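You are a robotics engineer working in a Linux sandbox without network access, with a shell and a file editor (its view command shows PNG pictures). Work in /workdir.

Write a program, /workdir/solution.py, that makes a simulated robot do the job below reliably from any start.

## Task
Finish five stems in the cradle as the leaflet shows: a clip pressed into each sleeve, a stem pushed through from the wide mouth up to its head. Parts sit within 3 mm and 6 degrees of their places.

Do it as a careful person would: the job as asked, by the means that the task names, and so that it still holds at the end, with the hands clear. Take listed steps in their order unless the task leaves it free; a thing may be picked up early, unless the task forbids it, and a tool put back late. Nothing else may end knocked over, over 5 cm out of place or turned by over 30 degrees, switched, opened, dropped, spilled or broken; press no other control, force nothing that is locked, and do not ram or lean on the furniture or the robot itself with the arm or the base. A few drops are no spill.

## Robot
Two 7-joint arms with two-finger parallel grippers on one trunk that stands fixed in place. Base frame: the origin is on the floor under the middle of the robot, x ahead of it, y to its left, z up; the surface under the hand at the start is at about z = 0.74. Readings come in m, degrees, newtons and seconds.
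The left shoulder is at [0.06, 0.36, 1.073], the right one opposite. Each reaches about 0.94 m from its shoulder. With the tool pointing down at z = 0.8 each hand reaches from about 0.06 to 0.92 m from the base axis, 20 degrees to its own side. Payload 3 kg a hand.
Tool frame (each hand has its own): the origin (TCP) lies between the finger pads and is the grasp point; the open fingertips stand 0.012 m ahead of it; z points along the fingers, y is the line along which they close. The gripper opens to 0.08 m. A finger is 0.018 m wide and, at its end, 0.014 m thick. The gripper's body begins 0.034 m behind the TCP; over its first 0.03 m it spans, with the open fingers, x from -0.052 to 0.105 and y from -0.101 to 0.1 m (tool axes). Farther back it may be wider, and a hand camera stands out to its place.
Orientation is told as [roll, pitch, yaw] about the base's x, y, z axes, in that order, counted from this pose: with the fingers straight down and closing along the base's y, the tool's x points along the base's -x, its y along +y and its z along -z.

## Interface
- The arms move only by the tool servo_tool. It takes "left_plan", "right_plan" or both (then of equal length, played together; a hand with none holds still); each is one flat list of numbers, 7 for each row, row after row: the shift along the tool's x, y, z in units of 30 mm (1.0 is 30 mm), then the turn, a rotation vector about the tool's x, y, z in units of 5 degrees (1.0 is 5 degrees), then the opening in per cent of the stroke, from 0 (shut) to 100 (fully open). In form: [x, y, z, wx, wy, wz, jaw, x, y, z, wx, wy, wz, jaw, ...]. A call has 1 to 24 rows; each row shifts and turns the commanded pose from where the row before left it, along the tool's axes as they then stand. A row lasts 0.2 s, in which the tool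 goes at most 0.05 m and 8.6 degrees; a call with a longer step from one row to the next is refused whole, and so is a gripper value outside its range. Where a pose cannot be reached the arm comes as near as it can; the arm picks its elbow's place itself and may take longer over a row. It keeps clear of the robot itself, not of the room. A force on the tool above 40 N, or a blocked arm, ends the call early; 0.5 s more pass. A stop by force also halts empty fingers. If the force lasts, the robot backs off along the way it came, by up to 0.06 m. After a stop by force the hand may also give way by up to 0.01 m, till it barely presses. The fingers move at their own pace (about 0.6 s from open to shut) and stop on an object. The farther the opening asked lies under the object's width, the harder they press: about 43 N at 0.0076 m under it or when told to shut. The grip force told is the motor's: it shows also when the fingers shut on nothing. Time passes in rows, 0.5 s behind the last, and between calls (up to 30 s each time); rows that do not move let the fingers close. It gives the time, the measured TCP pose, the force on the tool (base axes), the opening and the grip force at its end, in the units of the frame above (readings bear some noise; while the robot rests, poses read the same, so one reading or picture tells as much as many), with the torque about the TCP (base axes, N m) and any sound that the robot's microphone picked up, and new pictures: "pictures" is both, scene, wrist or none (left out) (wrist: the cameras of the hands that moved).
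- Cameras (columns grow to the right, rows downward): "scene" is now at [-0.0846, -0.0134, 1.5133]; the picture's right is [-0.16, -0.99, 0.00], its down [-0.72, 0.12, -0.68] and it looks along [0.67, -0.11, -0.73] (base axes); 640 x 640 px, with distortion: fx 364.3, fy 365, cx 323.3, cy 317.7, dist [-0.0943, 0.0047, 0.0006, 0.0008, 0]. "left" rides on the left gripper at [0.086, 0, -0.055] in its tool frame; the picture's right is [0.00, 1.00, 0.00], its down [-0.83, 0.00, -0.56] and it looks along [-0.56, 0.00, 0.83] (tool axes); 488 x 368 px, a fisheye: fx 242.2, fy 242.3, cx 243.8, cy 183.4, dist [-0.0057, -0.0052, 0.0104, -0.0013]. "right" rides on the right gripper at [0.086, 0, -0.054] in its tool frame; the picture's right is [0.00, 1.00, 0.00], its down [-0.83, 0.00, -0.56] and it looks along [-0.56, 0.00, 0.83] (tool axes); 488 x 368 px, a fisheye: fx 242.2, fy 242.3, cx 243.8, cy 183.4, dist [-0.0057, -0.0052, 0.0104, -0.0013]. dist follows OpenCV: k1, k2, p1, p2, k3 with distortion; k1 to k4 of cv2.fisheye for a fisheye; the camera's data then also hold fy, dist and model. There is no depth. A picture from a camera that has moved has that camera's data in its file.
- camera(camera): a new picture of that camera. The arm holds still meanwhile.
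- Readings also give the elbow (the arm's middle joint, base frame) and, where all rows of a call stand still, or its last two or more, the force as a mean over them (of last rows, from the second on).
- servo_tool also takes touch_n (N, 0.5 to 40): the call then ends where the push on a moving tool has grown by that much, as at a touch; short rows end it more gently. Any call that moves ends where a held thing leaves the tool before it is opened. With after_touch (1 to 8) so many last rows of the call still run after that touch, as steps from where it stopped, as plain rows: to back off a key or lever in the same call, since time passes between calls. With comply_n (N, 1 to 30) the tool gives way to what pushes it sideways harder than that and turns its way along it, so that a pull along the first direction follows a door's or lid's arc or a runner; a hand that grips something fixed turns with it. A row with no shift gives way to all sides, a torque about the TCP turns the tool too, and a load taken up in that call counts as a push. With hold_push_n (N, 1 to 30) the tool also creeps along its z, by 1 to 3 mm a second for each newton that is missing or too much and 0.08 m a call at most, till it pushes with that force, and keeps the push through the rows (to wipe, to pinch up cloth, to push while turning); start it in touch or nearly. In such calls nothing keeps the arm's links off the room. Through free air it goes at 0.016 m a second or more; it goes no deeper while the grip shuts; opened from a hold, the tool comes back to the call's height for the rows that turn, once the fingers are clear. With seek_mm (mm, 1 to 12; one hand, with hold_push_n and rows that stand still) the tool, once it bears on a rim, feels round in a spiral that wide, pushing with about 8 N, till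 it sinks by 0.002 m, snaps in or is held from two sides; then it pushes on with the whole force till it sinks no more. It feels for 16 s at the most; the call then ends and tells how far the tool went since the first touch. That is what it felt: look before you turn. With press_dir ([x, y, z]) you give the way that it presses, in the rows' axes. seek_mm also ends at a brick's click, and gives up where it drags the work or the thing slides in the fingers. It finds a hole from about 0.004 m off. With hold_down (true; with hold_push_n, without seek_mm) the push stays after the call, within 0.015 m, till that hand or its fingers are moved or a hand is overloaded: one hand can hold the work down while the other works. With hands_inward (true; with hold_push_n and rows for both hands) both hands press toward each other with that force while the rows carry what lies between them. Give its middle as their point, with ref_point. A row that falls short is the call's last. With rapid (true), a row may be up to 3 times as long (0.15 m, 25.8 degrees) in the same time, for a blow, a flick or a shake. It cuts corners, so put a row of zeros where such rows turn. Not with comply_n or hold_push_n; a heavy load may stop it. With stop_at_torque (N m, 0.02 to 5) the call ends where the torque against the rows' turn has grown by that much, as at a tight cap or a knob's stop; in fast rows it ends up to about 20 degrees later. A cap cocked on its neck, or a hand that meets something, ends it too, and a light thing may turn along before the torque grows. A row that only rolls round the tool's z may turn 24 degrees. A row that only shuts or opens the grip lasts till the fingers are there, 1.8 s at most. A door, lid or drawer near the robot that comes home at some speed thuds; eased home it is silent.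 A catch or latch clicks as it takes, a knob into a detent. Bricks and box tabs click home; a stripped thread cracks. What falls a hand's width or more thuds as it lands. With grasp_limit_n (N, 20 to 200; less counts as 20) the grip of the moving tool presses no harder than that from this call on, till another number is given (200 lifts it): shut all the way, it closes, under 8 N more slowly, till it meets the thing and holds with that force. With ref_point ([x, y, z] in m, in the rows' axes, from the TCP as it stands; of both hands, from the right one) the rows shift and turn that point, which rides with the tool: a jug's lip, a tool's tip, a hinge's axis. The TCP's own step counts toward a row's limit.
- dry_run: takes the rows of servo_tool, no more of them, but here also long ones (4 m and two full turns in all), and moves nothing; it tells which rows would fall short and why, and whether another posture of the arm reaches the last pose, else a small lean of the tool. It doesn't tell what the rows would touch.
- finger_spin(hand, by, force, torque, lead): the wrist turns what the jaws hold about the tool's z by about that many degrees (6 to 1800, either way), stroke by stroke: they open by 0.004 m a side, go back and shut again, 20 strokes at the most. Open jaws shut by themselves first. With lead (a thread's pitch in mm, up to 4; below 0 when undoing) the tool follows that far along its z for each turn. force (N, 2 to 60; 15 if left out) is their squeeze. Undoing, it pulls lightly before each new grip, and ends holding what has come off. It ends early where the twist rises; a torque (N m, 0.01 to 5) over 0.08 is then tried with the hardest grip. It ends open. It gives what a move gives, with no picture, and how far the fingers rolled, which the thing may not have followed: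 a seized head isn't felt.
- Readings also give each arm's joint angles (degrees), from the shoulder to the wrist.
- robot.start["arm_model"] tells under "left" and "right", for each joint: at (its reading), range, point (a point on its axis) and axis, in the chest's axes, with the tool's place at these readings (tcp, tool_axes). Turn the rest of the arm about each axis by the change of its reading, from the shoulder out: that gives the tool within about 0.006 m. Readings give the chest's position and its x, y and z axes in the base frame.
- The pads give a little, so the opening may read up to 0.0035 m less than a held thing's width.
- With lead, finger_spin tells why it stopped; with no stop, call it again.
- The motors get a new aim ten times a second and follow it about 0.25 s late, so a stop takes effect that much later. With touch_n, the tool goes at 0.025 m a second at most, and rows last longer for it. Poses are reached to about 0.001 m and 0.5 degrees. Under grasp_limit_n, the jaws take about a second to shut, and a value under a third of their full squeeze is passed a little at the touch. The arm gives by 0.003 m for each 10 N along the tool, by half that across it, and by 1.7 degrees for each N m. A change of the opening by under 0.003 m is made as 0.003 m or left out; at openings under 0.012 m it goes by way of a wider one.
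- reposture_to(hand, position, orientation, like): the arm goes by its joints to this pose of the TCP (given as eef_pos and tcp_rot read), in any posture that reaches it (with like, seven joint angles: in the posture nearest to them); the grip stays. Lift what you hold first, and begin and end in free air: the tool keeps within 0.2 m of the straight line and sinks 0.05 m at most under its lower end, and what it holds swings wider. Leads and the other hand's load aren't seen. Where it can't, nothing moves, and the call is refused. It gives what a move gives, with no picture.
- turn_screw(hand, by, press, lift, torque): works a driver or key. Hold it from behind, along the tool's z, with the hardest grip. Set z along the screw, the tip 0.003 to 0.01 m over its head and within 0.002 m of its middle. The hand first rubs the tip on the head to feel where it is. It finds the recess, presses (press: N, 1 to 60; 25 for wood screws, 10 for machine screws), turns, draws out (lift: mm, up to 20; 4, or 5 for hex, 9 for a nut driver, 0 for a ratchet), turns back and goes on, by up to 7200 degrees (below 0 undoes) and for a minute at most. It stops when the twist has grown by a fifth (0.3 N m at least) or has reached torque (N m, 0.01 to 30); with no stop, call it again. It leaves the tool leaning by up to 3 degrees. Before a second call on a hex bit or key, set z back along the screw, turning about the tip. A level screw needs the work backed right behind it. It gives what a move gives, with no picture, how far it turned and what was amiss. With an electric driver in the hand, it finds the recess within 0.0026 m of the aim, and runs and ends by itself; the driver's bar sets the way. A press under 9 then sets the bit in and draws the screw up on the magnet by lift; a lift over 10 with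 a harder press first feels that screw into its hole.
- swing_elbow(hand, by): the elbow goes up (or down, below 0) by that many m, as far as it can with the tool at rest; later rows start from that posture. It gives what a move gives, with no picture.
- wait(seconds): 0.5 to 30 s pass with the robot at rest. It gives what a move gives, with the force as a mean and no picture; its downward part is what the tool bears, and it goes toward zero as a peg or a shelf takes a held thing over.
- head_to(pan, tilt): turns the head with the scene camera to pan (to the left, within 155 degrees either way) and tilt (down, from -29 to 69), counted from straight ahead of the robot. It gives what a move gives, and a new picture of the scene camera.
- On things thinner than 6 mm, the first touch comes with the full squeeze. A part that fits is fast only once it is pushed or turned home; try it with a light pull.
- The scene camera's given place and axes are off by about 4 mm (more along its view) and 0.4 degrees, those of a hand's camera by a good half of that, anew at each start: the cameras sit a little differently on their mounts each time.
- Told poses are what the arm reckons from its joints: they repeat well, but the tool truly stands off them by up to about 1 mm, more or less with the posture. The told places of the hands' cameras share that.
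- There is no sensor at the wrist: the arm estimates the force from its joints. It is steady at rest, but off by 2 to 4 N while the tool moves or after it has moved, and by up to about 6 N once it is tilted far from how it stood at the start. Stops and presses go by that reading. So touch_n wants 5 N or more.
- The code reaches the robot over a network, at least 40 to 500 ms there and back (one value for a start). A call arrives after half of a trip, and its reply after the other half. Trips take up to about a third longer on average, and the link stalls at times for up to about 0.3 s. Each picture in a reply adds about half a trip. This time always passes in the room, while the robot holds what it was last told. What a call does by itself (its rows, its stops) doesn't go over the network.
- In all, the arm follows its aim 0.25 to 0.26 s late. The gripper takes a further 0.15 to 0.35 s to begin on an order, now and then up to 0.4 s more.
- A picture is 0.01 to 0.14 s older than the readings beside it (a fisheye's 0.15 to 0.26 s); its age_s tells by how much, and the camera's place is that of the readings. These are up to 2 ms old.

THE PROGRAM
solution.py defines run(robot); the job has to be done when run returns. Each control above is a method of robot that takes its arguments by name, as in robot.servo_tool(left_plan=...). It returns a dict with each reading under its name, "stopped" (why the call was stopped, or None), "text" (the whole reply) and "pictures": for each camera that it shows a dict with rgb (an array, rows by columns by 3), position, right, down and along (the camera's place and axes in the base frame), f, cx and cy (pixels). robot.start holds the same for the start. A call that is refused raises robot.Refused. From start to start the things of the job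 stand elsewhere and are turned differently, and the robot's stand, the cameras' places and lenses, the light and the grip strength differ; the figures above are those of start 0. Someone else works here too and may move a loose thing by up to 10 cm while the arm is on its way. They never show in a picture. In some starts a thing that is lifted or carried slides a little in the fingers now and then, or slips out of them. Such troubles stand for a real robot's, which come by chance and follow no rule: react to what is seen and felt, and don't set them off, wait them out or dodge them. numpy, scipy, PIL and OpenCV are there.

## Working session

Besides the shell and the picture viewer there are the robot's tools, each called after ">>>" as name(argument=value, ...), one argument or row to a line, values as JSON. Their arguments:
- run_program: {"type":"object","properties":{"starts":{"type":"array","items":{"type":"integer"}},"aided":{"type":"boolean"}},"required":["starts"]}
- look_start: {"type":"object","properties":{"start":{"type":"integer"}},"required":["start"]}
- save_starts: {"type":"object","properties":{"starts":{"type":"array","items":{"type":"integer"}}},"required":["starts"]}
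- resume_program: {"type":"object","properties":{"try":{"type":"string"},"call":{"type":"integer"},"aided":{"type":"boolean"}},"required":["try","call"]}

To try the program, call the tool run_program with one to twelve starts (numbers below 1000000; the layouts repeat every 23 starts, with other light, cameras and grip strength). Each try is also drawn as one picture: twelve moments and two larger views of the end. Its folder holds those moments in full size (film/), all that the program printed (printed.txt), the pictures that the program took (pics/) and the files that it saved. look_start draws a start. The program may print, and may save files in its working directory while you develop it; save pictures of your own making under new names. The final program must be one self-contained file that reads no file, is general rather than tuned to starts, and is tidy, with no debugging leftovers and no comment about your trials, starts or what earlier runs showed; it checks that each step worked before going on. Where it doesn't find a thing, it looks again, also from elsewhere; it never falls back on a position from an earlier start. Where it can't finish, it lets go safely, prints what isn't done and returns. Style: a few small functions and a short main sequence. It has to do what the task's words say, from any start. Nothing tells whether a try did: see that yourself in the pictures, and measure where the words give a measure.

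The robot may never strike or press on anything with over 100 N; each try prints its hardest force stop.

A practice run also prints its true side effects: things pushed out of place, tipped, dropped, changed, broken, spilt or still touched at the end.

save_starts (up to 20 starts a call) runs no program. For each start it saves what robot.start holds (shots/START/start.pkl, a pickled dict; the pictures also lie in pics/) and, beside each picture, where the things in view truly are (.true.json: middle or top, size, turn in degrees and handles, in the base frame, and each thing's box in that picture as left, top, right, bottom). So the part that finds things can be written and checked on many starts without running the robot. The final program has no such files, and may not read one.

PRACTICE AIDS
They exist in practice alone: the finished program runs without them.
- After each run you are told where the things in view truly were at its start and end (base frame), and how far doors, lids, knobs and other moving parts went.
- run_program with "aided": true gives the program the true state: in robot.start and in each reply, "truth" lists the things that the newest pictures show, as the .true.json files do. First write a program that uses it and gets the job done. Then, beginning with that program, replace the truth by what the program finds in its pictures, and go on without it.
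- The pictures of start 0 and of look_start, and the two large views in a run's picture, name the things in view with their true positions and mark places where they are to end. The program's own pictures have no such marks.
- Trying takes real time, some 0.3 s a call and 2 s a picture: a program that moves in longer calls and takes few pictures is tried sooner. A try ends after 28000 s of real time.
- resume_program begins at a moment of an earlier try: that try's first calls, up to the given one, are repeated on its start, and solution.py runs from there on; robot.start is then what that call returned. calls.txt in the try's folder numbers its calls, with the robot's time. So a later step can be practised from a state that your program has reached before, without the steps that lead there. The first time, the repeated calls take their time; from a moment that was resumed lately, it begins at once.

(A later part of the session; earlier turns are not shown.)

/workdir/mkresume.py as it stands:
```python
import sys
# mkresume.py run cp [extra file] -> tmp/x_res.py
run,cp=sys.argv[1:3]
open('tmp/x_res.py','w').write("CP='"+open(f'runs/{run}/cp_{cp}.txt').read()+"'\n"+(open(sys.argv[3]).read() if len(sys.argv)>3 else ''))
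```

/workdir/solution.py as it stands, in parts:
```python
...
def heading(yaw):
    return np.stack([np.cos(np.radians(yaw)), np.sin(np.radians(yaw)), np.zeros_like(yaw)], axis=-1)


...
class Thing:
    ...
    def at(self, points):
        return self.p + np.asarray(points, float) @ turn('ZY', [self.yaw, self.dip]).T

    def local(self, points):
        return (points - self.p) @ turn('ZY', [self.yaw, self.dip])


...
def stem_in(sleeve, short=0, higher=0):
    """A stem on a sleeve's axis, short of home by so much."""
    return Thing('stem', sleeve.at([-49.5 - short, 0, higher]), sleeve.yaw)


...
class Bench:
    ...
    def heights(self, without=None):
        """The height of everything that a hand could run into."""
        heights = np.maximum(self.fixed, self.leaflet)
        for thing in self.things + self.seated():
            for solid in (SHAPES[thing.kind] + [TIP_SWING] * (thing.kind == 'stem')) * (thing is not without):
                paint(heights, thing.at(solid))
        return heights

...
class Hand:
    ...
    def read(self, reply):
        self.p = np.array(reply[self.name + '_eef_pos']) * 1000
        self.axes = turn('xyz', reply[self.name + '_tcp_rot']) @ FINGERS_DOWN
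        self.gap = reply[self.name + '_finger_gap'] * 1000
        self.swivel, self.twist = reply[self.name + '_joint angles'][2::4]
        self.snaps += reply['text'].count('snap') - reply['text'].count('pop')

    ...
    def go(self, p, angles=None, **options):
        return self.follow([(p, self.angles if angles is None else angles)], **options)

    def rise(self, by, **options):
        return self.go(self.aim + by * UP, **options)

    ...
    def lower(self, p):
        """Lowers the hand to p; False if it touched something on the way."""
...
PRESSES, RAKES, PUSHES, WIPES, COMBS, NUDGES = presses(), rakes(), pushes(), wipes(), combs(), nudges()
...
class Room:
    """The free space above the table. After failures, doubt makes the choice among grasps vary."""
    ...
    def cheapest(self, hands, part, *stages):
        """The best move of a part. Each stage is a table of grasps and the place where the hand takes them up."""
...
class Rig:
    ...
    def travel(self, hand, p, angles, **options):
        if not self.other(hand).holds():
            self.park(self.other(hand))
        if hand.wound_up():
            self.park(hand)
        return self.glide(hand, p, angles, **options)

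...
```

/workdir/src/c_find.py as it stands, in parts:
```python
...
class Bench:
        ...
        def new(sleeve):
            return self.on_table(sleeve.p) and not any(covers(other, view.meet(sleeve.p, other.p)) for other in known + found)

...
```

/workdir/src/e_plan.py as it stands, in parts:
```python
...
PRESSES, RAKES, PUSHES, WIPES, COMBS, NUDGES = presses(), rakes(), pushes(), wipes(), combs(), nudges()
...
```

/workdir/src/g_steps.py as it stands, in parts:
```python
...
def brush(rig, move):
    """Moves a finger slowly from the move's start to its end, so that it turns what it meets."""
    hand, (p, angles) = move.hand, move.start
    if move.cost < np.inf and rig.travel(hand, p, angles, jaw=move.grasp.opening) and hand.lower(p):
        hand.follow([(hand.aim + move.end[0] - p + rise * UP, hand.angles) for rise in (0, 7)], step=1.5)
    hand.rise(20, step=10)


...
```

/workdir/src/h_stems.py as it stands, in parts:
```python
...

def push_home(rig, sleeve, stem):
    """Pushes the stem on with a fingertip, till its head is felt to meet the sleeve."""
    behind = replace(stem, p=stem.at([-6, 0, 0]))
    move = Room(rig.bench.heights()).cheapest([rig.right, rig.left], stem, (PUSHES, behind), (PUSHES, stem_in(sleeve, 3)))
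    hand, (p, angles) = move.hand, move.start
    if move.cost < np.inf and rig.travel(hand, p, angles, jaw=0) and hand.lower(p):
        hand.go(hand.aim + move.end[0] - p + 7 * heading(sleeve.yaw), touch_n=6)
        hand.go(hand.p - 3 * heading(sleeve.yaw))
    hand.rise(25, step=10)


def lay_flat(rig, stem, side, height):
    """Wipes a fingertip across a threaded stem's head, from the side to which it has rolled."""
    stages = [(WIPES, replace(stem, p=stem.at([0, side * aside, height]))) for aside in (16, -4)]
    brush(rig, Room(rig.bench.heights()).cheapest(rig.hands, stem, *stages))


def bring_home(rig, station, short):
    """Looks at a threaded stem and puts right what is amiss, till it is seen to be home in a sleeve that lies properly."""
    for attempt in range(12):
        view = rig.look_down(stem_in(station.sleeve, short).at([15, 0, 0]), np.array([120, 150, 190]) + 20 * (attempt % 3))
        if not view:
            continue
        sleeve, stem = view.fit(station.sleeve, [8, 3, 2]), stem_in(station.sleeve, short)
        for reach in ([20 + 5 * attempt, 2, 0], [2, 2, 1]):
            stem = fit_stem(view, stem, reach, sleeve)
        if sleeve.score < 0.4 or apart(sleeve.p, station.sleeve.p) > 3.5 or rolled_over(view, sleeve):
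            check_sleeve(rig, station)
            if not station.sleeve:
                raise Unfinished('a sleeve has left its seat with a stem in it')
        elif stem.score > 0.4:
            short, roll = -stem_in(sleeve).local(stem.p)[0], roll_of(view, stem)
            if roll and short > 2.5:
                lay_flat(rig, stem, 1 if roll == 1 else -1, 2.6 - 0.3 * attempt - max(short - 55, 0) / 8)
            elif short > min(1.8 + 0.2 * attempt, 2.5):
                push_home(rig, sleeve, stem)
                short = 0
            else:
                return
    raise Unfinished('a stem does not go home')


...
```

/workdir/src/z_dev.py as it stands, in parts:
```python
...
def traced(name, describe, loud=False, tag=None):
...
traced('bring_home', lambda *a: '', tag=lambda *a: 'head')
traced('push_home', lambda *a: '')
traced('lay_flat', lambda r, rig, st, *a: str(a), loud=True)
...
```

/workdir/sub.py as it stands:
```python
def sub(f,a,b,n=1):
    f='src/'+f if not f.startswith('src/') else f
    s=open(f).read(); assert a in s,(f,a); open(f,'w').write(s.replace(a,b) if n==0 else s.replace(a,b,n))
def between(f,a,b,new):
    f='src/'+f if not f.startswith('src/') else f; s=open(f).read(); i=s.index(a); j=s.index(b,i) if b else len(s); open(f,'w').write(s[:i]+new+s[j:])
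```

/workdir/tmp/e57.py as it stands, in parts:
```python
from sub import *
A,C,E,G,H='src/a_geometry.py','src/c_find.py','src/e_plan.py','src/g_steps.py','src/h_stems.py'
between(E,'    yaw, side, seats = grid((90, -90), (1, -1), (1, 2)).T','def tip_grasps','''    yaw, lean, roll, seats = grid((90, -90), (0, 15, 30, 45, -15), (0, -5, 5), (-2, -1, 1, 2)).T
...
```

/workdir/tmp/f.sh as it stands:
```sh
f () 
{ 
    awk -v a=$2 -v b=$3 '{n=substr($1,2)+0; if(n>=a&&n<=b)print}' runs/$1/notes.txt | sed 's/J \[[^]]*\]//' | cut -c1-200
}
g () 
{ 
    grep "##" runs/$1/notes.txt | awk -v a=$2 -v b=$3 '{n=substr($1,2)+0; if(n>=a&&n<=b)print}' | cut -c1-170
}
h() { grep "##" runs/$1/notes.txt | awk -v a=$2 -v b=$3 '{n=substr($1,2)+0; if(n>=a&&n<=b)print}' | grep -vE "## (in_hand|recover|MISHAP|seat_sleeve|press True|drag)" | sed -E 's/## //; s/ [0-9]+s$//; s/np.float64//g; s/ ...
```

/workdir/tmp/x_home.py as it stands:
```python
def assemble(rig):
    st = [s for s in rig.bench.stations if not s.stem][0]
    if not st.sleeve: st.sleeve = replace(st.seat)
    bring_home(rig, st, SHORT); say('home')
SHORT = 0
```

```bash
cd /workdir; . tmp/f.sh; g 057_start35 0 2000; g 055_start28 600 720
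```

```text
[720] ## steady [725.2 -58.2 800.3] [-89.6  -0.1  -0.2] 20s
[722] ## rub [-8.8  0.   0. ] 24s
[728] ## head roll 0 mid [725.1 -15.1 775.5] s0.66 true [725. -16. 774.] y89.0 t0 z[0.77, 0.778] sleeve [725. -67. 776.] y90.0 t0 z[0.767, 0.784]
[728] ## bring_home  43s
[733] ## END bare sleeve [860 -66 776] y90 t0 | [815 -66 776] y90 t0 | [770 -66 776] y90 t0 | [725 -67 776] y90 t0 | [680 -66 776] y90 t0
[733] ## END roller clip [860 -64 784] y90 t0 | [815 -64 784] y90 t0 | [770 -64 784] y90 t0 | [725 -65 784] y91 t0 | [680 -64 784] y90 t0
[733] ## END bare stem [861 -15 774] y90 t0 | [ 820 -617  744] y3 t0 | [814 -15 774] y90 t0 | [770 -16 774] y90 t0 | [725 -16 774] y89 t0
[733] ## real 54
[602] ## take True gap 4.8 12s
[609] ## set_aside True 32s
[616] ## choose_stem n5 mid [ 761.1 -436.7  744. ] 0.7 s0.67 level True true [ 760 -367  744] y0 t0 | [ 759 -402  744] y0 t0 | [ 760 -436  744] y0 t0 | [ 761 -473  744] y
[623] ## take True gap 10.8 12s
[623] ## fetch_stem 9.3 [ 90.1  -7.  -18. ] short 60 408s
[628] ## swing_stem True 19s
[635] ## sight_tip [863.  -40.9 775.4] [858.  -19.1 773.7] felt [860.7 -40.8 775.4] head [ 860.9 -243.8  775.6] true [ 862. -366.  743.] bend -7.8 ax [0.01, 0.0, 1.0] | [
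[639] ## steady [865.3  44.4 800.7] [-194.9   30.     0. ] 9s
[655] ## feed True [41.7 -0.6 -0.9] 44s
[655] ## enter True 56s
[658] ## thread head [-112.    -0.    -0.5] 101s
[660] ## push_on head [-57.2   0.   -1.3] 11s
[665] ## sight_head short 59.4 flat False mid [861.5  28.1 775.5] 90.2 s0.62 true [860.  28. 774.] y90.0 t37 z[0.767, 0.781] sleeve [860.  34. 776.] y90.0 t0 z[0.767, 0.7
[681] ## swing_stem False 28s
[683] ## put_back  43s
[683] ## MISHAP in insert_stem
[705] ## check_sleeves [None, [1.6, -0.4], [1.4, 0.1], [0.8, 0.1], [1.0, -0.4]] 36s
[705] ## recover  42s
[714] ## sight_perch sleeve astray [859.    4.3 775.5] 89 s0.57 err [-0.   0.3 -2.5] -0 t60 dip 0 from s0.49 9s
[714] ## inspect sleeve astray [859.    4.3 775.5] 89 s0.57 err [-0.   0.3 -2.5] -0 t60 left 21s
[714] ## plan 2.0 left (array([90., 35.,  0.]), 80) -> sleeve [590.  232.2 747.9] 0 0s
```

```bash
cd /workdir; . tmp/f.sh; f 055_start28 658 668 | cut -c1-150; sed -i 's/^SHORT = 0/SHORT = 57/' tmp/x_home.py; python mkresume.py 055_start28 431 tmp/x_home.py; cat >> tmp/x_res.py <<'EOF'
_assemble = assemble
def assemble(rig):
    rig.bench.things = []
    rig.right.jaw = 17; rig.left.jaw = 0
    _assemble(rig)
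EOF
./build.sh src/z_dev.py tmp/x_res.py
```

```text
[658] l 21 [ 480.1  539.8 1020.3] [   0.2   -0.1 -146.8] F [-0.7 -0.3 -1.7] gap 0.0    
[658] ## thread head [-112.    -0.    -0.5] 101s
[659] r 1 [858.2 -90.4 783.1] [-18.2  -6.9  93.3] F [-0.6 -1.4  0.9] gap 10.8  {'touch_n': 7}  
[660] r 9 [858.  -73.5 783.5] [-18.2  -6.9  93.3] F [ 0.2 -1.3  1.9] gap 10.8  {'touch_n': 7}  
[660] ## push_on head [-57.2   0.   -1.3] 11s
[661] r 1 [857.9 -73.4 783.4] [-18.2  -6.9  93.3] F [-0.1 -1.3  1.5] gap 16.8    
[662] r 4 [849.8 -76.5 806.2] [-18.3  -6.9  93.3] F [-0.5 -1.4  0.1] gap 16.8    
[663] r 12 [806.9 -27.7 816.2] [  0.   20.  149.9] F [0.3 0.6 0.1] gap 79.6    
[664] r 2 [806.9 -27.8 816.1] [  0.   20.  149.8] F [0.2 0.5 0.4] gap 79.6    
[665] ## sight_head short 59.4 flat False mid [861.5  28.1 775.5] 90.2 s0.62 true [860.  28. 774.] y90.0 t37 z[0.767, 0.781] sleeve [860.  34. 776.] y
[666] r 12 [856.2 -71.1 830.5] [-18.2  -6.9  93.3] F [ 0.6 -0.2  1.3] gap 18.9    
[667] r 2 [856.1 -71.1 830.5] [-18.2  -6.9  93.3] F [ 0.7 -0.5  1.7] gap 18.9    
[668] r 2 [857.7 -73.  830.2] [-18.1  -6.9  93.3] F [-0.2  0.   1. ] gap 18.9    
1944 solution.py
```

>>> resume_program(
  try="055_start28",
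  call=662,
  aided=true,
)

```text
start 28: the program ran to its end; ended at 1329 s after 108 calls; force stops 0; side effects: none; picture: runs/058_start28/film.png
truly, at the start (base frame, m): bare sleeve middle [0.719, 0.22, 0.748], turned -178.0 degrees; bare stem middle [0.666, -0.157, 0.755], turned 2.0 degrees; bare sleeve middle [0.874, 0.272, 0.748], turned -33.0 degrees; bare stem middle [0.666, -0.193, 0.755], turned 0.0 degrees; bare sleeve middle [0.703, 0.283, 0.748], turned 90.0 degrees; bare stem middle [0.665, -0.229, 0.755], turned -1.0 degrees; bare sleeve middle [0.583, 0.27, 0.748], turned -74.0 degrees; bare stem middle [0.665, -0.265, 0.755], turned -2.0 degrees; bare sleeve middle [0.783, 0.323, 0.748], turned 39.0 degrees; bare stem middle [0.665, -0.3, 0.755], turned -4.0 degrees; roller clip middle [0.658, 0.263, 0.742], turned 169.0 degrees; roller clip middle [0.629, 0.289, 0.742], turned 110.0 degrees; roller clip middle [0.744, 0.259, 0.742], turned 173.0 degrees; roller clip middle [0.644, 0.205, 0.742], turned -33.0 degrees; stem rest middle [0.679, -0.229, 0.746], turned -91.0 degrees; tied white cord middle [0.515, -0.2, 0.72]
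truly, at the end (base frame, m): bare sleeve middle [0.77, 0.033, 0.776], turned 90.0 degrees; bare stem middle [0.761, -0.473, 0.744], turned 0.0 degrees; bare sleeve middle [0.725, 0.033, 0.776], turned 90.0 degrees; bare stem middle [0.76, -0.367, 0.744], turned 0.0 degrees; bare sleeve middle [0.815, 0.033, 0.776], turned 90.0 degrees; bare stem middle [0.759, -0.402, 0.744], turned 0.0 degrees; bare sleeve middle [0.86, 0.034, 0.776], turned 89.0 degrees; bare stem middle [0.86, 0.027, 0.774], turned 89.0 degrees; bare sleeve middle [0.68, 0.033, 0.776], turned 90.0 degrees; bare stem middle [0.76, -0.505, 0.744], turned -3.0 degrees; roller clip middle [0.68, 0.035, 0.784], turned 90.0 degrees; roller clip middle [0.725, 0.035, 0.784], turned 90.0 degrees; roller clip middle [0.86, 0.036, 0.784], turned 89.0 degrees; roller clip middle [0.815, 0.035, 0.784], turned 90.0 degrees; roller clip middle [0.77, 0.035, 0.784], turned 90.0 degrees; tied white cord middle [0.589, -0.493, 0.742]
truly, parts that move: flat brown box right lid wing turns from 90 (shut) to 0 (open) degrees: 0 at the start, 0 to 0 on the way, 0 at the end; flat brown box right back ear turns from 90 (shut) to 0 (open) degrees: 0 at the start, 0 to 0 on the way, 0 at the end; flat brown box lid flap turns from 90 (shut) to 0 (open) degrees: 0 at the start, 0 to 0 on the way, 0 at the end; flat brown box lid turns from 90 (shut) to 0 (open) degrees: 0 at the start, 0 to 0 on the way, 0 at the end; flat brown box left lid wing turns from 90 (shut) to 0 (open) degrees: 0 at the start, 0 to 0 on the way, 0 at the end; white tip turns from 0 (shut) to 90 (open) degrees: -17.1 at the start, -79.7 to -17.1 on the way, -79.7 at the end
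[445] ## lay_flat (-1, np.float64(1.73870386692009)) 9s
[454] ## lay_flat (-1, np.float64(1.4704059248633223)) 9s
[462] ## lay_flat (-1, np.float64(1.0714019666051922)) 9s
[471] ## lay_flat (-1, np.float64(0.8529078971973456)) 8s
[479] ## lay_flat (-1, 1.1) 10s
[488] ## lay_flat (-1, np.float64(0.2968122234040176)) 11s
[498] ## lay_flat (-1, np.float64(-0.058613277512112205)) 11s
[507] ## lay_flat (-1, np.float64(-0.2934969370204774)) 12s
[518] ## lay_flat (-1, np.float64(-0.6410751972916646)) 12s
[526] ## lay_flat (-1, np.float64(-1.1912424443530267)) 10s
[534] ## lay_flat (-1, np.float64(-1.4200178533359016)) 9s
Not finished: a stem does not go home. Not in place: 5 stem(s).
[539] ## real 168
```

```bash
cd /workdir; . tmp/f.sh; grep "##" runs/058_start28/notes.txt | cut -c1-200; f 058_start28 431 456
```

```text
[440] ## head roll 3 mid [861.5  28.4 775.5] s0.60 true [860.  28. 774.] y90.0 t37 z[0.767, 0.781] sleeve [860.  34. 776.] y90.0 t0 z[0.767, 0.784]
[445] ## lay_flat (-1, np.float64(1.73870386692009)) 9s
[448] ## head roll 3 mid [860.7  28.5 775.5] s0.62 true [860.  28. 774.] y88.0 t45 z[0.767, 0.781] sleeve [860.  34. 776.] y89.0 t0 z[0.767, 0.784]
[454] ## lay_flat (-1, np.float64(1.4704059248633223)) 9s
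[457] ## head roll 3 mid [861.3  28.4 775.5] s0.64 true [860.  28. 774.] y89.0 t45 z[0.767, 0.781] sleeve [860.  34. 776.] y89.0 t0 z[0.767, 0.784]
[462] ## lay_flat (-1, np.float64(1.0714019666051922)) 9s
[465] ## head roll 3 mid [861.4  28.4 775.5] s0.61 true [860.  28. 774.] y89.0 t45 z[0.767, 0.781] sleeve [860.  34. 776.] y89.0 t0 z[0.767, 0.784]
[471] ## lay_flat (-1, np.float64(0.8529078971973456)) 8s
[474] ## head roll 2 mid [861.3  38.3 775.5] s0.46 true [860.  28. 774.] y88.0 t45 z[0.767, 0.781] sleeve [860.  34. 776.] y89.0 t0 z[0.767, 0.784]
[479] ## lay_flat (-1, 1.1) 10s
[482] ## head roll 3 mid [860.7  28.8 775.5] s0.66 true [859.  28. 774.] y89.0 t45 z[0.767, 0.781] sleeve [860.  34. 776.] y89.0 t0 z[0.767, 0.784]
[488] ## lay_flat (-1, np.float64(0.2968122234040176)) 11s
[491] ## head roll 3 mid [861.5  28.5 775.5] s0.62 true [860.  28. 774.] y89.0 t45 z[0.767, 0.781] sleeve [860.  34. 776.] y89.0 t0 z[0.767, 0.784]
[498] ## lay_flat (-1, np.float64(-0.058613277512112205)) 11s
[501] ## head roll 3 mid [861.4  28.7 775.5] s0.62 true [860.  28. 774.] y88.0 t45 z[0.767, 0.781] sleeve [860.  34. 776.] y89.0 t0 z[0.767, 0.784]
[507] ## lay_flat (-1, np.float64(-0.2934969370204774)) 12s
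[510] ## head roll 3 mid [861.1  29.  775.5] s0.66 true [860.  28. 774.] y88.0 t45 z[0.767, 0.781] sleeve [860.  34. 776.] y89.0 t0 z[0.767, 0.784]
[518] ## lay_flat (-1, np.float64(-0.6410751972916646)) 12s
[521] ## head roll 3 mid [861.1  26.2 775.5] s0.62 true [860.  26. 774.] y88.0 t45 z[0.767, 0.781] sleeve [860.  34. 776.] y89.0 t0 z[0.767, 0.784]
[526] ## lay_flat (-1, np.float64(-1.1912424443530267)) 10s
[529] ## head roll 3 mid [861.   27.  775.5] s0.60 true [860.  26. 774.] y88.0 t45 z[0.767, 0.781] sleeve [860.  34. 776.] y89.0 t0 z[0.767, 0.784]
[534] ## lay_flat (-1, np.float64(-1.4200178533359016)) 9s
[539] ## END bare sleeve [860  34 776] y89 t0 | [815  33 776] y90 t0 | [770  33 776] y90 t0 | [725  33 776] y90 t0 | [680  33 776] y90 t0
[539] ## END roller clip [860  36 784] y89 t0 | [815  35 784] y90 t0 | [770  35 784] y90 t0 | [725  35 784] y90 t0 | [680  35 784] y90 t0
[539] ## END bare stem [860  27 774] y89 t45 | [ 761 -473  744] y0 t0 | [ 760 -367  744] y0 t0 | [ 760 -505  744] y-3 t0 | [ 759 -402  744] y0 t0
[539] ## real 168
[432] r 12 [807.9 -29.  816.9] [  0.   19.8 150.1] F [ 0.   0.9 -0.3] gap 79.6    
[433] r 2 [807.9 -29.1 816.7] [ -0.1  19.7 150. ] F [ 0.1  0.7 -0.2] gap 79.6    
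[435] r 7 [799.2  30.7 826.5] [   0.    19.9 -179.9] F [-0.6 -0.6  2. ] gap 79.6    
[436] r 2 [799.3  30.9 826.8] [  0.   19.8 180. ] F [-0.4  0.   2. ] gap 79.6    
[438] r 6 [800.3 -58.6 837.2] [  0.   19.9 180. ] F [-0.4 -0.5  0.4] gap 79.6    
[439] r 2 [800.3 -58.4 837.1] [  0.   19.8 180. ] F [-0.3 -0.3  0.4] gap 79.6    
[440] ## head roll 3 mid [861.5  28.4 775.5] s0.60 true [860.  28. 774.] y90.0 t37 z[0.767, 0.781] sleeve [860.  34. 776.] y90.0 t0 z[0.767, 0.784]
[441] r 6 [877.5 -72.8 816.8] [   0.1   34.7 -179.7] F [-1.1 -1.3  2. ] gap 0.0    
[442] r 1 [878.  -73.2 801. ] [   0.    34.8 -179.8] F [ 0.2 -0.4  1.4] gap 0.0  {'touch_n': 6}  
[443] r 1 [877.8 -73.1 792.3] [   0.    34.8 -179.8] F [-0.6 -0.9  2.7] gap 0.0  {'touch_n': 6}  
[444] r 19 [858.2 -72.5 799.3] [   0.    34.8 -179.7] F [ 0.2 -1.   0.3] gap 0.0    
[445] r 2 [858.2 -73.  818.8] [   0.1   34.7 -179.7] F [ 0.2 -1.5  1.6] gap 0.0    
[445] ## lay_flat (-1, np.float64(1.73870386692009)) 9s
[446] r 5 [801.  -61.  856.6] [  -0.1   20.1 -179.9] F [ 1.3 -1.7  0.7] gap 79.9    
[447] r 2 [800.9 -61.1 856.3] [  -0.1   20.  -179.9] F [ 1.4 -1.4  0.5] gap 79.9    
[448] ## head roll 3 mid [860.7  28.5 775.5] s0.62 true [860.  28. 774.] y88.0 t45 z[0.767, 0.781] sleeve [860.  34. 776.] y89.0 t0 z[0.767, 0.784]
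[449] r 6 [873.8 -73.2 816. ] [  0.1  34.9 178.4] F [-0.6 -0.3  1.2] gap 0.0    
[450] r 1 [873.8 -72.8 800.9] [  0.2  34.9 178.4] F [-1.2 -1.2  3.4] gap 0.0  {'touch_n': 6}  
[451] r 1 [873.9 -73.5 792.2] [  0.2  35.  178.4] F [-0.4 -0.1  1.6] gap 0.0  {'touch_n': 6}  
[452] r 2 [873.8 -73.5 791.9] [  0.2  34.9 178.4] F [-0.4 -0.2  1.5] gap 0.0    
[453] r 19 [853.8 -72.9 797.8] [  0.2  34.9 178.4] F [ 0.8 -1.6  0.4] gap 0.0    
[454] r 2 [853.6 -72.1 817.6] [  0.1  35.  178.4] F [ 0.5 -2.   0.4] gap 0.0    
[454] ## lay_flat (-1, np.float64(1.4704059248633223)) 9s
[455] r 5 [800.4 -60.3 816.3] [  -0.2   20.  -180. ] F [-1.5 -1.2  0. ] gap 80.0    
[456] r 2 [800.2 -60.2 815.9] [  -0.2   19.9 -180. ] F [-1.5 -1.4  0.1] gap 80.0    
```

```bash
cd /workdir; cat > tmp/e.py <<'EOF'
from sub import *
between('src/h_stems.py', 'def push_home(', 'def lay_flat(', '''def push_home(rig, sleeve, stem):
    """Pushes the stem on with a fingertip, till its head is felt to meet something; gives how short it is then."""
    behind, home, forward = replace(stem, p=stem.at([-6, 0, 0])), stem_in(sleeve), heading(sleeve.yaw)
    move = Room(rig.bench.heights()).cheapest([rig.right, rig.left], stem, (PUSHES, behind), (PUSHES, stem_in(sleeve, 3)))
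    hand, (p, angles), short = move.hand, move.start, -home.local(stem.p)[0]
    if move.cost < np.inf and rig.travel(hand, p, angles, jaw=0) and hand.lower(p):
        hand.go(hand.aim + move.end[0] - p + 7 * forward, touch_n=6)
        short = np.clip((move.end[0] - hand.p) @ forward + 3, 0, short)
        hand.go(hand.p - 3 * forward)
    hand.rise(25, step=10)
    return short


''')
sub('src/h_stems.py', """            if roll and short > 2.5:
                lay_flat(rig, stem, 1 if roll == 1 else -1, 2.6 - 0.3 * attempt - max(short - 55, 0) / 8)
            elif short > min(1.8 + 0.2 * attempt, 2.5):
                push_home(rig, sleeve, stem)
                short = 0
""", """            if roll and short > 2.5 and (short < 20 or attempt % 3 == 2):
                lay_flat(rig, stem, 1 if roll == 1 else -1, 2.8 - 0.2 * attempt)
            elif short > min(1.8 + 0.2 * attempt, 2.5):
                short = push_home(rig, sleeve, stem)
""")
sub('src/z_dev.py', "traced('push_home', lambda *a: '')", "traced('push_home', lambda r, *a: f'short {r:.1f}')")
EOF
PYTHONPATH=. python tmp/e.py; ./build.sh src/z_dev.py tmp/x_res.py; grep -n "def push_home" -A14 solution.py | head -20
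```

```text
1945 solution.py
1681:def push_home(rig, sleeve, stem):
1682-    """Pushes the stem on with a fingertip, till its head is felt to meet something; gives how short it is then."""
1683-    behind, home, forward = replace(stem, p=stem.at([-6, 0, 0])), stem_in(sleeve), heading(sleeve.yaw)
1684-    move = Room(rig.bench.heights()).cheapest([rig.right, rig.left], stem, (PUSHES, behind), (PUSHES, stem_in(sleeve, 3)))
1685-    hand, (p, angles), short = move.hand, move.start, -home.local(stem.p)[0]
1686-    if move.cost < np.inf and rig.travel(hand, p, angles, jaw=0) and hand.lower(p):
1687-        hand.go(hand.aim + move.end[0] - p + 7 * forward, touch_n=6)
1688-        short = np.clip((move.end[0] - hand.p) @ forward + 3, 0, short)
1689-        hand.go(hand.p - 3 * forward)
1690-    hand.rise(25, step=10)
1691-    return short
1692-
1693-
1694-def lay_flat(rig, stem, side, height):
1695-    """Wipes a fingertip across a threaded stem's head, from the side to which it has rolled."""
```

>>> resume_program(
  try="055_start28",
  call=662,
  aided=true,
)

```text
start 28: the program ran to its end; ended at 1222 s after 60 calls; force stops 0; side effects: none; picture: runs/059_start28/film.png
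truly, at the start (base frame, m): bare sleeve middle [0.719, 0.22, 0.748], turned -178.0 degrees; bare stem middle [0.666, -0.157, 0.755], turned 2.0 degrees; bare sleeve middle [0.874, 0.272, 0.748], turned -33.0 degrees; bare stem middle [0.666, -0.193, 0.755], turned 0.0 degrees; bare sleeve middle [0.703, 0.283, 0.748], turned 90.0 degrees; bare stem middle [0.665, -0.229, 0.755], turned -1.0 degrees; bare sleeve middle [0.583, 0.27, 0.748], turned -74.0 degrees; bare stem middle [0.665, -0.265, 0.755], turned -2.0 degrees; bare sleeve middle [0.783, 0.323, 0.748], turned 39.0 degrees; bare stem middle [0.665, -0.3, 0.755], turned -4.0 degrees; roller clip middle [0.658, 0.263, 0.742], turned 169.0 degrees; roller clip middle [0.629, 0.289, 0.742], turned 110.0 degrees; roller clip middle [0.744, 0.259, 0.742], turned 173.0 degrees; roller clip middle [0.644, 0.205, 0.742], turned -33.0 degrees; stem rest middle [0.679, -0.229, 0.746], turned -91.0 degrees; tied white cord middle [0.515, -0.2, 0.72]
truly, at the end (base frame, m): bare sleeve middle [0.77, 0.033, 0.776], turned 90.0 degrees; bare stem middle [0.761, -0.473, 0.744], turned 0.0 degrees; bare sleeve middle [0.725, 0.033, 0.776], turned 90.0 degrees; bare stem middle [0.76, -0.367, 0.744], turned 0.0 degrees; bare sleeve middle [0.815, 0.033, 0.776], turned 90.0 degrees; bare stem middle [0.759, -0.402, 0.744], turned 0.0 degrees; bare sleeve middle [0.866, 0.032, 0.782], turned 79.0 degrees; bare stem middle [0.875, 0.078, 0.788], turned 78.0 degrees; bare sleeve middle [0.68, 0.033, 0.776], turned 90.0 degrees; bare stem middle [0.76, -0.505, 0.744], turned -3.0 degrees; roller clip middle [0.68, 0.035, 0.784], turned 90.0 degrees; roller clip middle [0.725, 0.035, 0.784], turned 90.0 degrees; roller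 clip middle [0.866, 0.032, 0.79], turned 79.0 degrees; roller clip middle [0.815, 0.035, 0.784], turned 90.0 degrees; roller clip middle [0.77, 0.035, 0.784], turned 90.0 degrees; tied white cord middle [0.589, -0.493, 0.742]
[450] ## lay_flat (-1, 2.5999999999999996) 8s
[471] ## lay_flat (-1, 2.1999999999999997) 9s
Not finished: a sleeve has left its seat with a stem in it. Not in place: 1 sleeve(s), 5 stem(s).
[491] ## real 80
```

```bash
cd /workdir; . tmp/f.sh; grep "##" runs/059_start28/notes.txt | cut -c1-200
```

```text
[434] ## head roll 3 mid [861.7  27.9 775.5] s0.58 true [860.  28. 774.] y90.0 t37 z[0.767, 0.781] sleeve [860.  34. 776.] y90.0 t0 z[0.767, 0.784]
[441] ## push_home short 6.5 11s
[444] ## head roll 3 mid [862.3  81.4 775.5] s0.64 true [861.  81. 774.] y90.0 t45 z[0.767, 0.781] sleeve [860.  34. 776.] y90.0 t0 z[0.767, 0.784]
[450] ## lay_flat (-1, 2.5999999999999996) 8s
[453] ## head roll 0 mid [863.1  80.8 775.5] s0.66 true [862.  80. 774.] y88.0 t15 z[0.769, 0.78] sleeve [860.  34. 776.] y89.0 t0 z[0.767, 0.784]
[462] ## push_home short 6.0 10s
[465] ## head roll 3 mid [862.4  81.3 775.5] s0.67 true [862.  81. 774.] y89.0 t45 z[0.767, 0.781] sleeve [860.  34. 776.] y90.0 t0 z[0.767, 0.784]
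[471] ## lay_flat (-1, 2.1999999999999997) 9s
[491] ## END bare sleeve [866  32 782] y79 t10 | [815  33 776] y90 t0 | [770  33 776] y90 t0 | [725  33 776] y90 t0 | [680  33 776] y90 t0
[491] ## END roller clip [866  32 790] y79 t10 | [815  35 784] y90 t0 | [770  35 784] y90 t0 | [725  35 784] y90 t0 | [680  35 784] y90 t0
[491] ## END bare stem [875  78 788] y78 t7 | [ 761 -473  744] y0 t0 | [ 760 -367  744] y0 t0 | [ 760 -505  744] y-3 t0 | [ 759 -402  744] y0 t0
[491] ## real 80
```

```bash
cd /workdir; . tmp/f.sh; f 059_start28 444 475 | cut -c1-170; cat crop.py; ls runs/059_start28/pics
```

```text
[444] ## head roll 3 mid [862.3  81.4 775.5] s0.64 true [861.  81. 774.] y90.0 t45 z[0.767, 0.781] sleeve [860.  34. 776.] y90.0 t0 z[0.767, 0.784]
[445] r 7 [875.7 -26.1 815.7] [   0.3   44.6 -179.8] F [-0.3 -0.6  1.7] gap 0.0    
[446] r 1 [875.2 -25.7 802.5] [   0.3   44.7 -179.8] F [ 0.6 -1.4  2.6] gap 0.0  {'touch_n': 6}  
[447] r 1 [875.3 -25.5 792.2] [   0.3   44.7 -179.8] F [-0.5 -0.8  2.3] gap 0.0  {'touch_n': 6}  
[448] r 2 [875.4 -25.5 792.6] [   0.3   44.7 -179.8] F [-0.3 -0.8  2.4] gap 0.0    
[449] r 19 [856.  -25.7 799.8] [   0.2   44.9 -179.8] F [-1.1 -1.9  0.8] gap 0.0    
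[450] r 2 [855.7 -25.8 819.7] [   0.3   44.8 -179.8] F [ 0.3 -0.3  0.9] gap 0.0    
[450] ## lay_flat (-1, 2.5999999999999996) 8s
[451] r 7 [800.5  -7.6 856.8] [  -0.2   19.8 -179.8] F [ 0.3 -0.8  0.7] gap 80.0    
[452] r 2 [800.6  -7.8 856.7] [  -0.1   19.9 -179.8] F [ 0.1 -1.   0.8] gap 80.0    
[453] ## head roll 0 mid [863.1  80.8 775.5] s0.66 true [862.  80. 774.] y88.0 t15 z[0.769, 0.78] sleeve [860.  34. 776.] y89.0 t0 z[0.767, 0.784]
[454] r 6 [842.7 -38.6 816.7] [  0.3  34.8 178.3] F [ 0.8 -1.4  2.8] gap 0.0    
[455] r 2 [843.3 -40.2 817.1] [  0.3  34.8 178.3] F [ 0.  -0.9  1.2] gap 0.0    
[456] r 1 [843.4 -40.5 789.2] [  0.3  34.8 178.3] F [-0.9 -0.9  2. ] gap 0.0  {'touch_n': 6}  
[457] r 1 [842.4 -40.9 780. ] [  0.3  34.8 178.3] F [ 0.2 -1.1  2.5] gap 0.0  {'touch_n': 6}  
[458] r 2 [843.7 -40.  780.2] [  0.3  34.8 178.3] F [ 0.9 -1.2  1.9] gap 0.0    
[459] r 2 [842.5 -39.7 780.6] [  0.3  34.8 178.3] F [ 1.  -1.7  1.5] gap 0.0    
[460] r 1 [843.7 -34.6 780. ] [  0.3  34.8 178.3] F [ 0.1 -1.1  1.4] gap 0.0  {'touch_n': 6} stopped in row 1 (right hand): the force on the tool changed by as much as wa
[461] r 1 [843.6 -35.8 780.5] [  0.3  34.9 178.3] F [-0.8  0.7  0.6] gap 0.0    
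[462] r 3 [843.3 -36.5 804.8] [  0.4  34.8 178.4] F [0.7 0.4 0.5] gap 0.0    
[462] ## push_home short 6.0 10s
[463] r 5 [800.2  -7.1 817.9] [ -0.3  20.1 179.8] F [ 0.4 -0.1  1.7] gap 80.0    
[464] r 2 [800.2  -7.2 817.6] [ -0.3  20.1 179.7] F [0.3 0.  1.6] gap 80.0    
[465] ## head roll 3 mid [862.4  81.3 775.5] s0.67 true [862.  81. 774.] y89.0 t45 z[0.767, 0.781] sleeve [860.  34. 776.] y90.0 t0 z[0.767, 0.784]
[466] r 7 [873.3 -25.9 817.6] [ -0.5  44.9 177.9] F [-1.5 -1.4  0.8] gap 0.0    
[467] r 1 [873.4 -25.7 801.6] [ -0.5  44.9 177.9] F [-1.2 -0.7  2. ] gap 0.0  {'touch_n': 6}  
[468] r 2 [873.2 -26.9 801.4] [ -0.5  44.9 177.9] F [-0.6 -0.8  2.8] gap 0.0    
[469] r 1 [873.4 -26.9 792.5] [ -0.5  44.9 177.9] F [ 0.1 -0.6  0.4] gap 0.0  {'touch_n': 6}  
[470] r 19 [853.4 -26.2 799.2] [ -0.5  44.9 177.9] F [0.1 0.1 0.8] gap 0.0    
[471] r 2 [853.3 -25.9 818.9] [ -0.5  44.9 177.9] F [ 0.  -1.  -0.2] gap 0.0    
[471] ## lay_flat (-1, 2.1999999999999997) 9s
[472] r 7 [800.5  -7.9 837.5] [ -0.3  20.1 179.5] F [ 0.8 -0.6  2.1] gap 80.0    
[473] r 2 [800.5  -7.8 837.4] [ -0.3  20.1 179.5] F [ 0.6 -0.6  2.1] gap 80.0    
[475] r 5 [799.   31.4 827.3] [ -0.3  20.  179.6] F [ 0.4 -0.7  2.2] gap 80.0    
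from tv import *
import sys
# crop.py name half  run:call[:x,y] ...
name,half=sys.argv[1],float(sys.argv[2]); ims=[]
for a in sys.argv[3:]:
    run,call,*xy=a.split(':'); ls=[l for l in runviews('runs/'+run) if l['call']<=int(call)]; l=ls[-1]; v=rv(l)
    ts=[t for t in l['truth'] if name in t['name']]; ref=np.r_[eval(xy[0]),0] if xy else v.place
    if ts:
        t=min(ts,key=lambda t:apart(np.array(t['centre'])*1000,ref)); p=np.array(t['centre'])*1000
    if not ts or xy and apart(p,ref)>30: t=dict(yaw=90,tilt='?'); p=np.r_[ref[:2],776]
    ims.append(label(patch(v,Thing('t',p,t['yaw']),p[2]+4,half=half,res=half/140),f"{run[4:]}:{l['call']} t{t['tilt']} {p.round().astype(int)}"))
sheet(ims,min(5,len(ims)))
725_right.json
725_right.png
735_right.json
735_right.png
744_right.json
744_right.png
757_right.json
757_right.png
766_right.json
766_right.png
769_right.json
769_right.png
772_right.json
772_right.png
775_right.json
775_right.png
778_right.json
778_right.png
782_left.json
782_left.png
```

```bash
cd /workdir; python - <<'EOF'
from PIL import Image
ims=[Image.open(f'runs/059_start28/pics/{n}_right.png').convert('RGB') for n in (735,744,757,766)]
W,H=ims[0].size
out=Image.new('RGB',(1600,1200))
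for i,im in enumerate(ims):
    out.paste(im.crop((94,0,394,225)).resize((800,600),Image.LANCZOS),((i%2)*800,(i//2)*600))
out.save('tmp/m.png')
EOF
```

```text
(no output)
```

View /workdir/tmp/m.png

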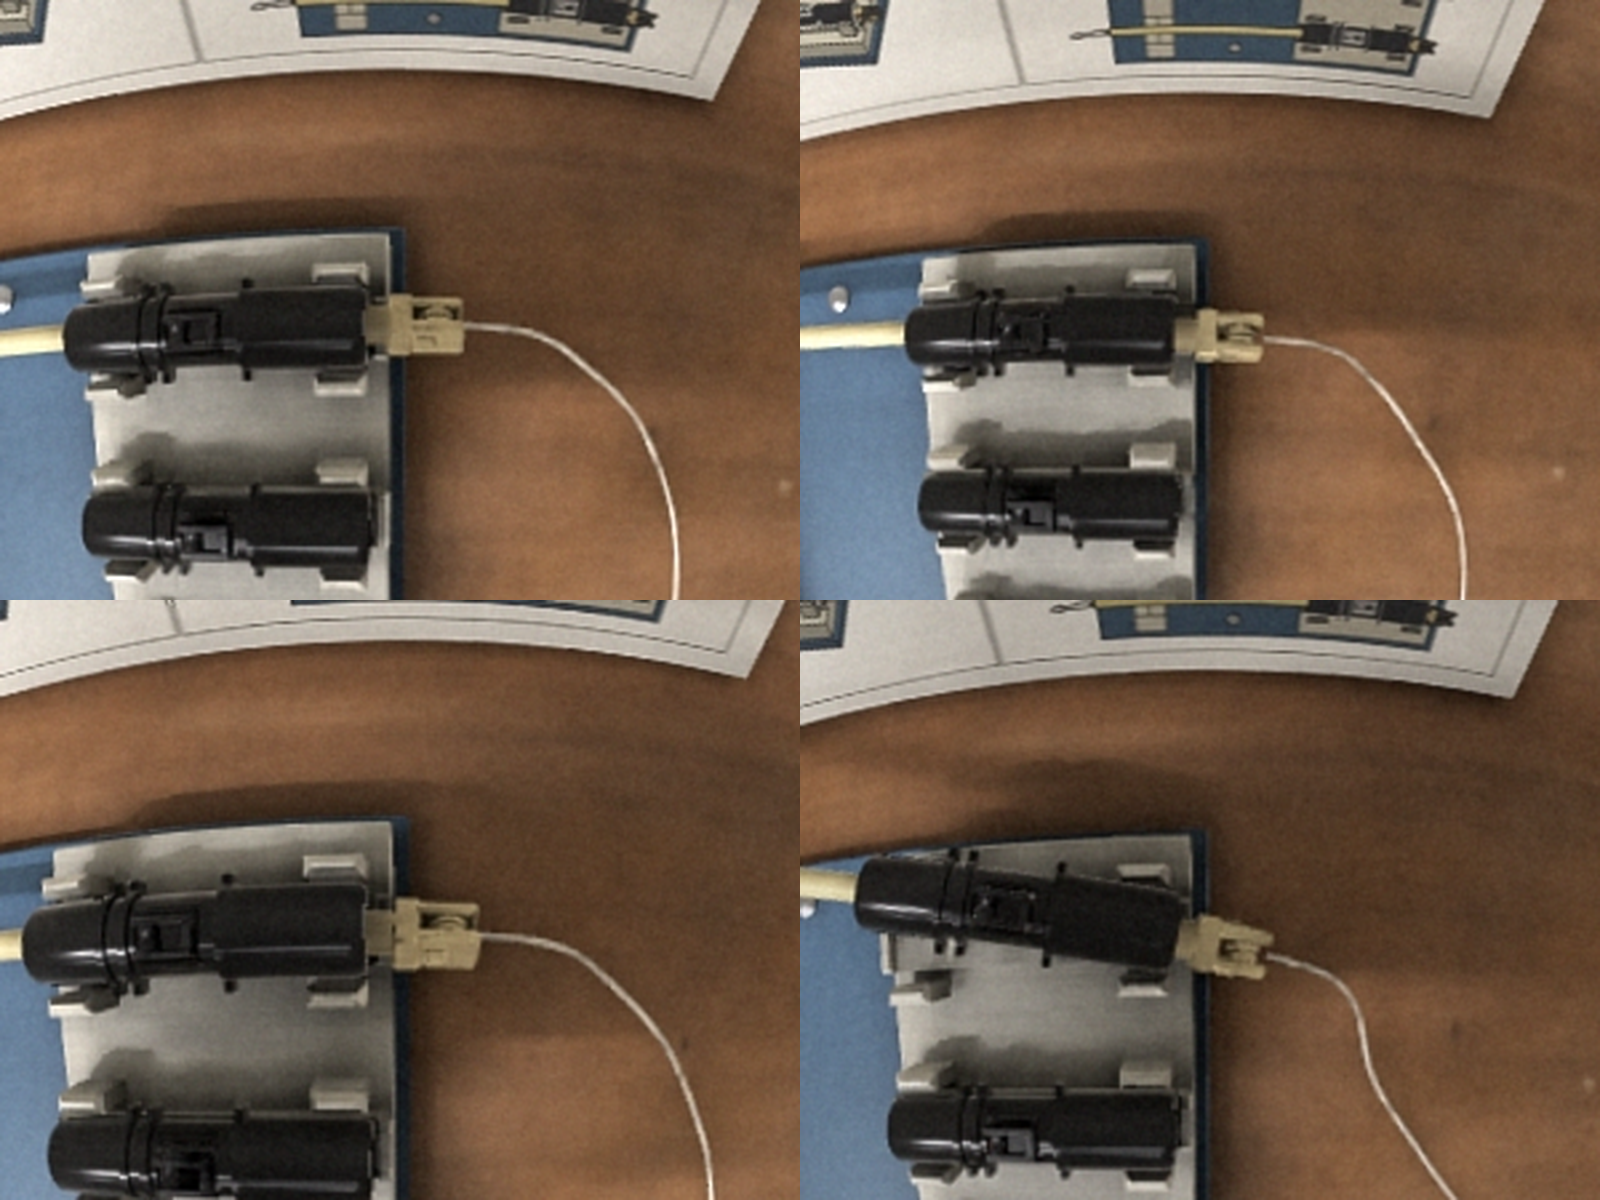

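```bash
cd /workdir; cat > tmp/e.py <<'EOF'
from sub import *
between('src/h_stems.py', 'def lay_flat(', 'def bring_home(', '''def lay_flat(rig, stem, side, deeper):
    """Wipes a fingertip across a threaded stem's head, from the side to which it has rolled down onto its raised corner."""
    stroke = stem.at([(0, 8 * side, 8.3 - deeper), (0, -5 * side, 1.8 - deeper)])
    brush(rig, Room(rig.bench.heights()).cheapest(rig.hands, stem, *[(WIPES, replace(stem, p=p)) for p in stroke]))


''')
sub('src/h_stems.py', "2.8 - 0.2 * attempt)", "0.12 * attempt)")
EOF
PYTHONPATH=. python tmp/e.py; ./build.sh src/z_dev.py tmp/x_res.py
```

```text
1945 solution.py
```

>>> resume_program(
  try="055_start28",
  call=662,
  aided=true,
)

```text
start 28: the program ran to its end; ended at 1186 s after 36 calls; force stops 0; side effects: none; picture: runs/060_start28/film.png
truly, at the start (base frame, m): bare sleeve middle [0.719, 0.22, 0.748], turned -178.0 degrees; bare stem middle [0.666, -0.157, 0.755], turned 2.0 degrees; bare sleeve middle [0.874, 0.272, 0.748], turned -33.0 degrees; bare stem middle [0.666, -0.193, 0.755], turned 0.0 degrees; bare sleeve middle [0.703, 0.283, 0.748], turned 90.0 degrees; bare stem middle [0.665, -0.229, 0.755], turned -1.0 degrees; bare sleeve middle [0.583, 0.27, 0.748], turned -74.0 degrees; bare stem middle [0.665, -0.265, 0.755], turned -2.0 degrees; bare sleeve middle [0.783, 0.323, 0.748], turned 39.0 degrees; bare stem middle [0.665, -0.3, 0.755], turned -4.0 degrees; roller clip middle [0.658, 0.263, 0.742], turned 169.0 degrees; roller clip middle [0.629, 0.289, 0.742], turned 110.0 degrees; roller clip middle [0.744, 0.259, 0.742], turned 173.0 degrees; roller clip middle [0.644, 0.205, 0.742], turned -33.0 degrees;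 stem rest middle [0.679, -0.229, 0.746], turned -91.0 degrees; tied white cord middle [0.515, -0.2, 0.72]
truly, at the end (base frame, m): bare sleeve middle [0.77, 0.033, 0.776], turned 90.0 degrees; bare stem middle [0.761, -0.473, 0.744], turned 0.0 degrees; bare sleeve middle [0.725, 0.033, 0.776], turned 90.0 degrees; bare stem middle [0.76, -0.367, 0.744], turned 0.0 degrees; bare sleeve middle [0.815, 0.033, 0.776], turned 90.0 degrees; bare stem middle [0.759, -0.402, 0.744], turned 0.0 degrees; bare sleeve middle [0.86, 0.034, 0.776], turned 90.0 degrees; bare stem middle [0.86, 0.085, 0.774], turned 89.0 degrees; bare sleeve middle [0.68, 0.033, 0.776], turned 90.0 degrees; bare stem middle [0.76, -0.505, 0.744], turned -3.0 degrees; roller clip middle [0.68, 0.035, 0.784], turned 90.0 degrees; roller clip middle [0.725, 0.035, 0.784], turned 90.0 degrees; roller clip middle [0.86, 0.036, 0.784], turned 90.0 degrees; roller clip middle [0.815, 0.035, 0.784], turned 90.0 degrees; roller clip middle [0.77, 0.035, 0.784], turned 90.0 degrees; tied white cord middle [0.589, -0.493, 0.742]
[449] ## lay_flat (-1, 0.12) 13s
[462] home
[467] ## real 80
```

```bash
cd /workdir; . tmp/f.sh; grep "##" runs/060_start28/notes.txt | cut -c1-200
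```

```text
[434] ## head roll 3 mid [861.7  27.9 775.5] s0.58 true [860.  28. 774.] y90.0 t37 z[0.767, 0.781] sleeve [860.  34. 776.] y90.0 t0 z[0.767, 0.784]
[441] ## push_home short 6.8 19s
[444] ## head roll 3 mid [862.   80.8 775.5] s0.65 true [861.  80. 774.] y88.0 t48 z[0.767, 0.781] sleeve [860.  34. 776.] y90.0 t0 z[0.767, 0.784]
[449] ## lay_flat (-1, 0.12) 13s
[452] ## head roll 0 mid [862.2  80.4 775.5] s0.66 true [861.  79. 774.] y89.0 t0 z[0.77, 0.778] sleeve [860.  33. 776.] y89.0 t0 z[0.767, 0.784]
[459] ## push_home short 0.9 14s
[462] ## head roll 0 mid [861.5  85.2 775.5] s0.63 true [860.  85. 774.] y89.0 t0 z[0.77, 0.778] sleeve [860.  34. 776.] y90.0 t0 z[0.767, 0.784]
[462] ## bring_home  64s
[467] ## END bare sleeve [860  34 776] y90 t0 | [815  33 776] y90 t0 | [770  33 776] y90 t0 | [725  33 776] y90 t0 | [680  33 776] y90 t0
[467] ## END roller clip [860  36 784] y90 t0 | [815  35 784] y90 t0 | [770  35 784] y90 t0 | [725  35 784] y90 t0 | [680  35 784] y90 t0
[467] ## END bare stem [860  85 774] y89 t0 | [ 761 -473  744] y0 t0 | [ 760 -367  744] y0 t0 | [ 760 -505  744] y-3 t0 | [ 759 -402  744] y0 t0
[467] ## real 80
```

```bash
cd /workdir; ./build.sh; python - <<'EOF'
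import ast,re
src=open('solution.py').read(); tree=ast.parse(src)
names=[]
for n in ast.walk(tree):
    if isinstance(n,(ast.FunctionDef,ast.ClassDef)): names.append(n.name)
for n in tree.body:
    if isinstance(n,ast.Assign):
        for t in n.targets:
            for m in ast.walk(t):
                if isinstance(m,ast.Name): names.append(m.id)
    if isinstance(n,(ast.Import,ast.ImportFrom)):
        names+= [a.asname or a.name for a in n.names]
print([n for n in set(names) if len(re.findall(r'\b'+n+r'\b',src))<2])
print(max(len(l) for l in src.split('\n')), sum(len(l)>130 for l in src.split('\n')))
EOF
./build.sh src/z_dev.py; rm -rf tmp/src_061; cp -r src tmp/src_061
```

```text
1788 solution.py
[]
142 12
1934 solution.py
```

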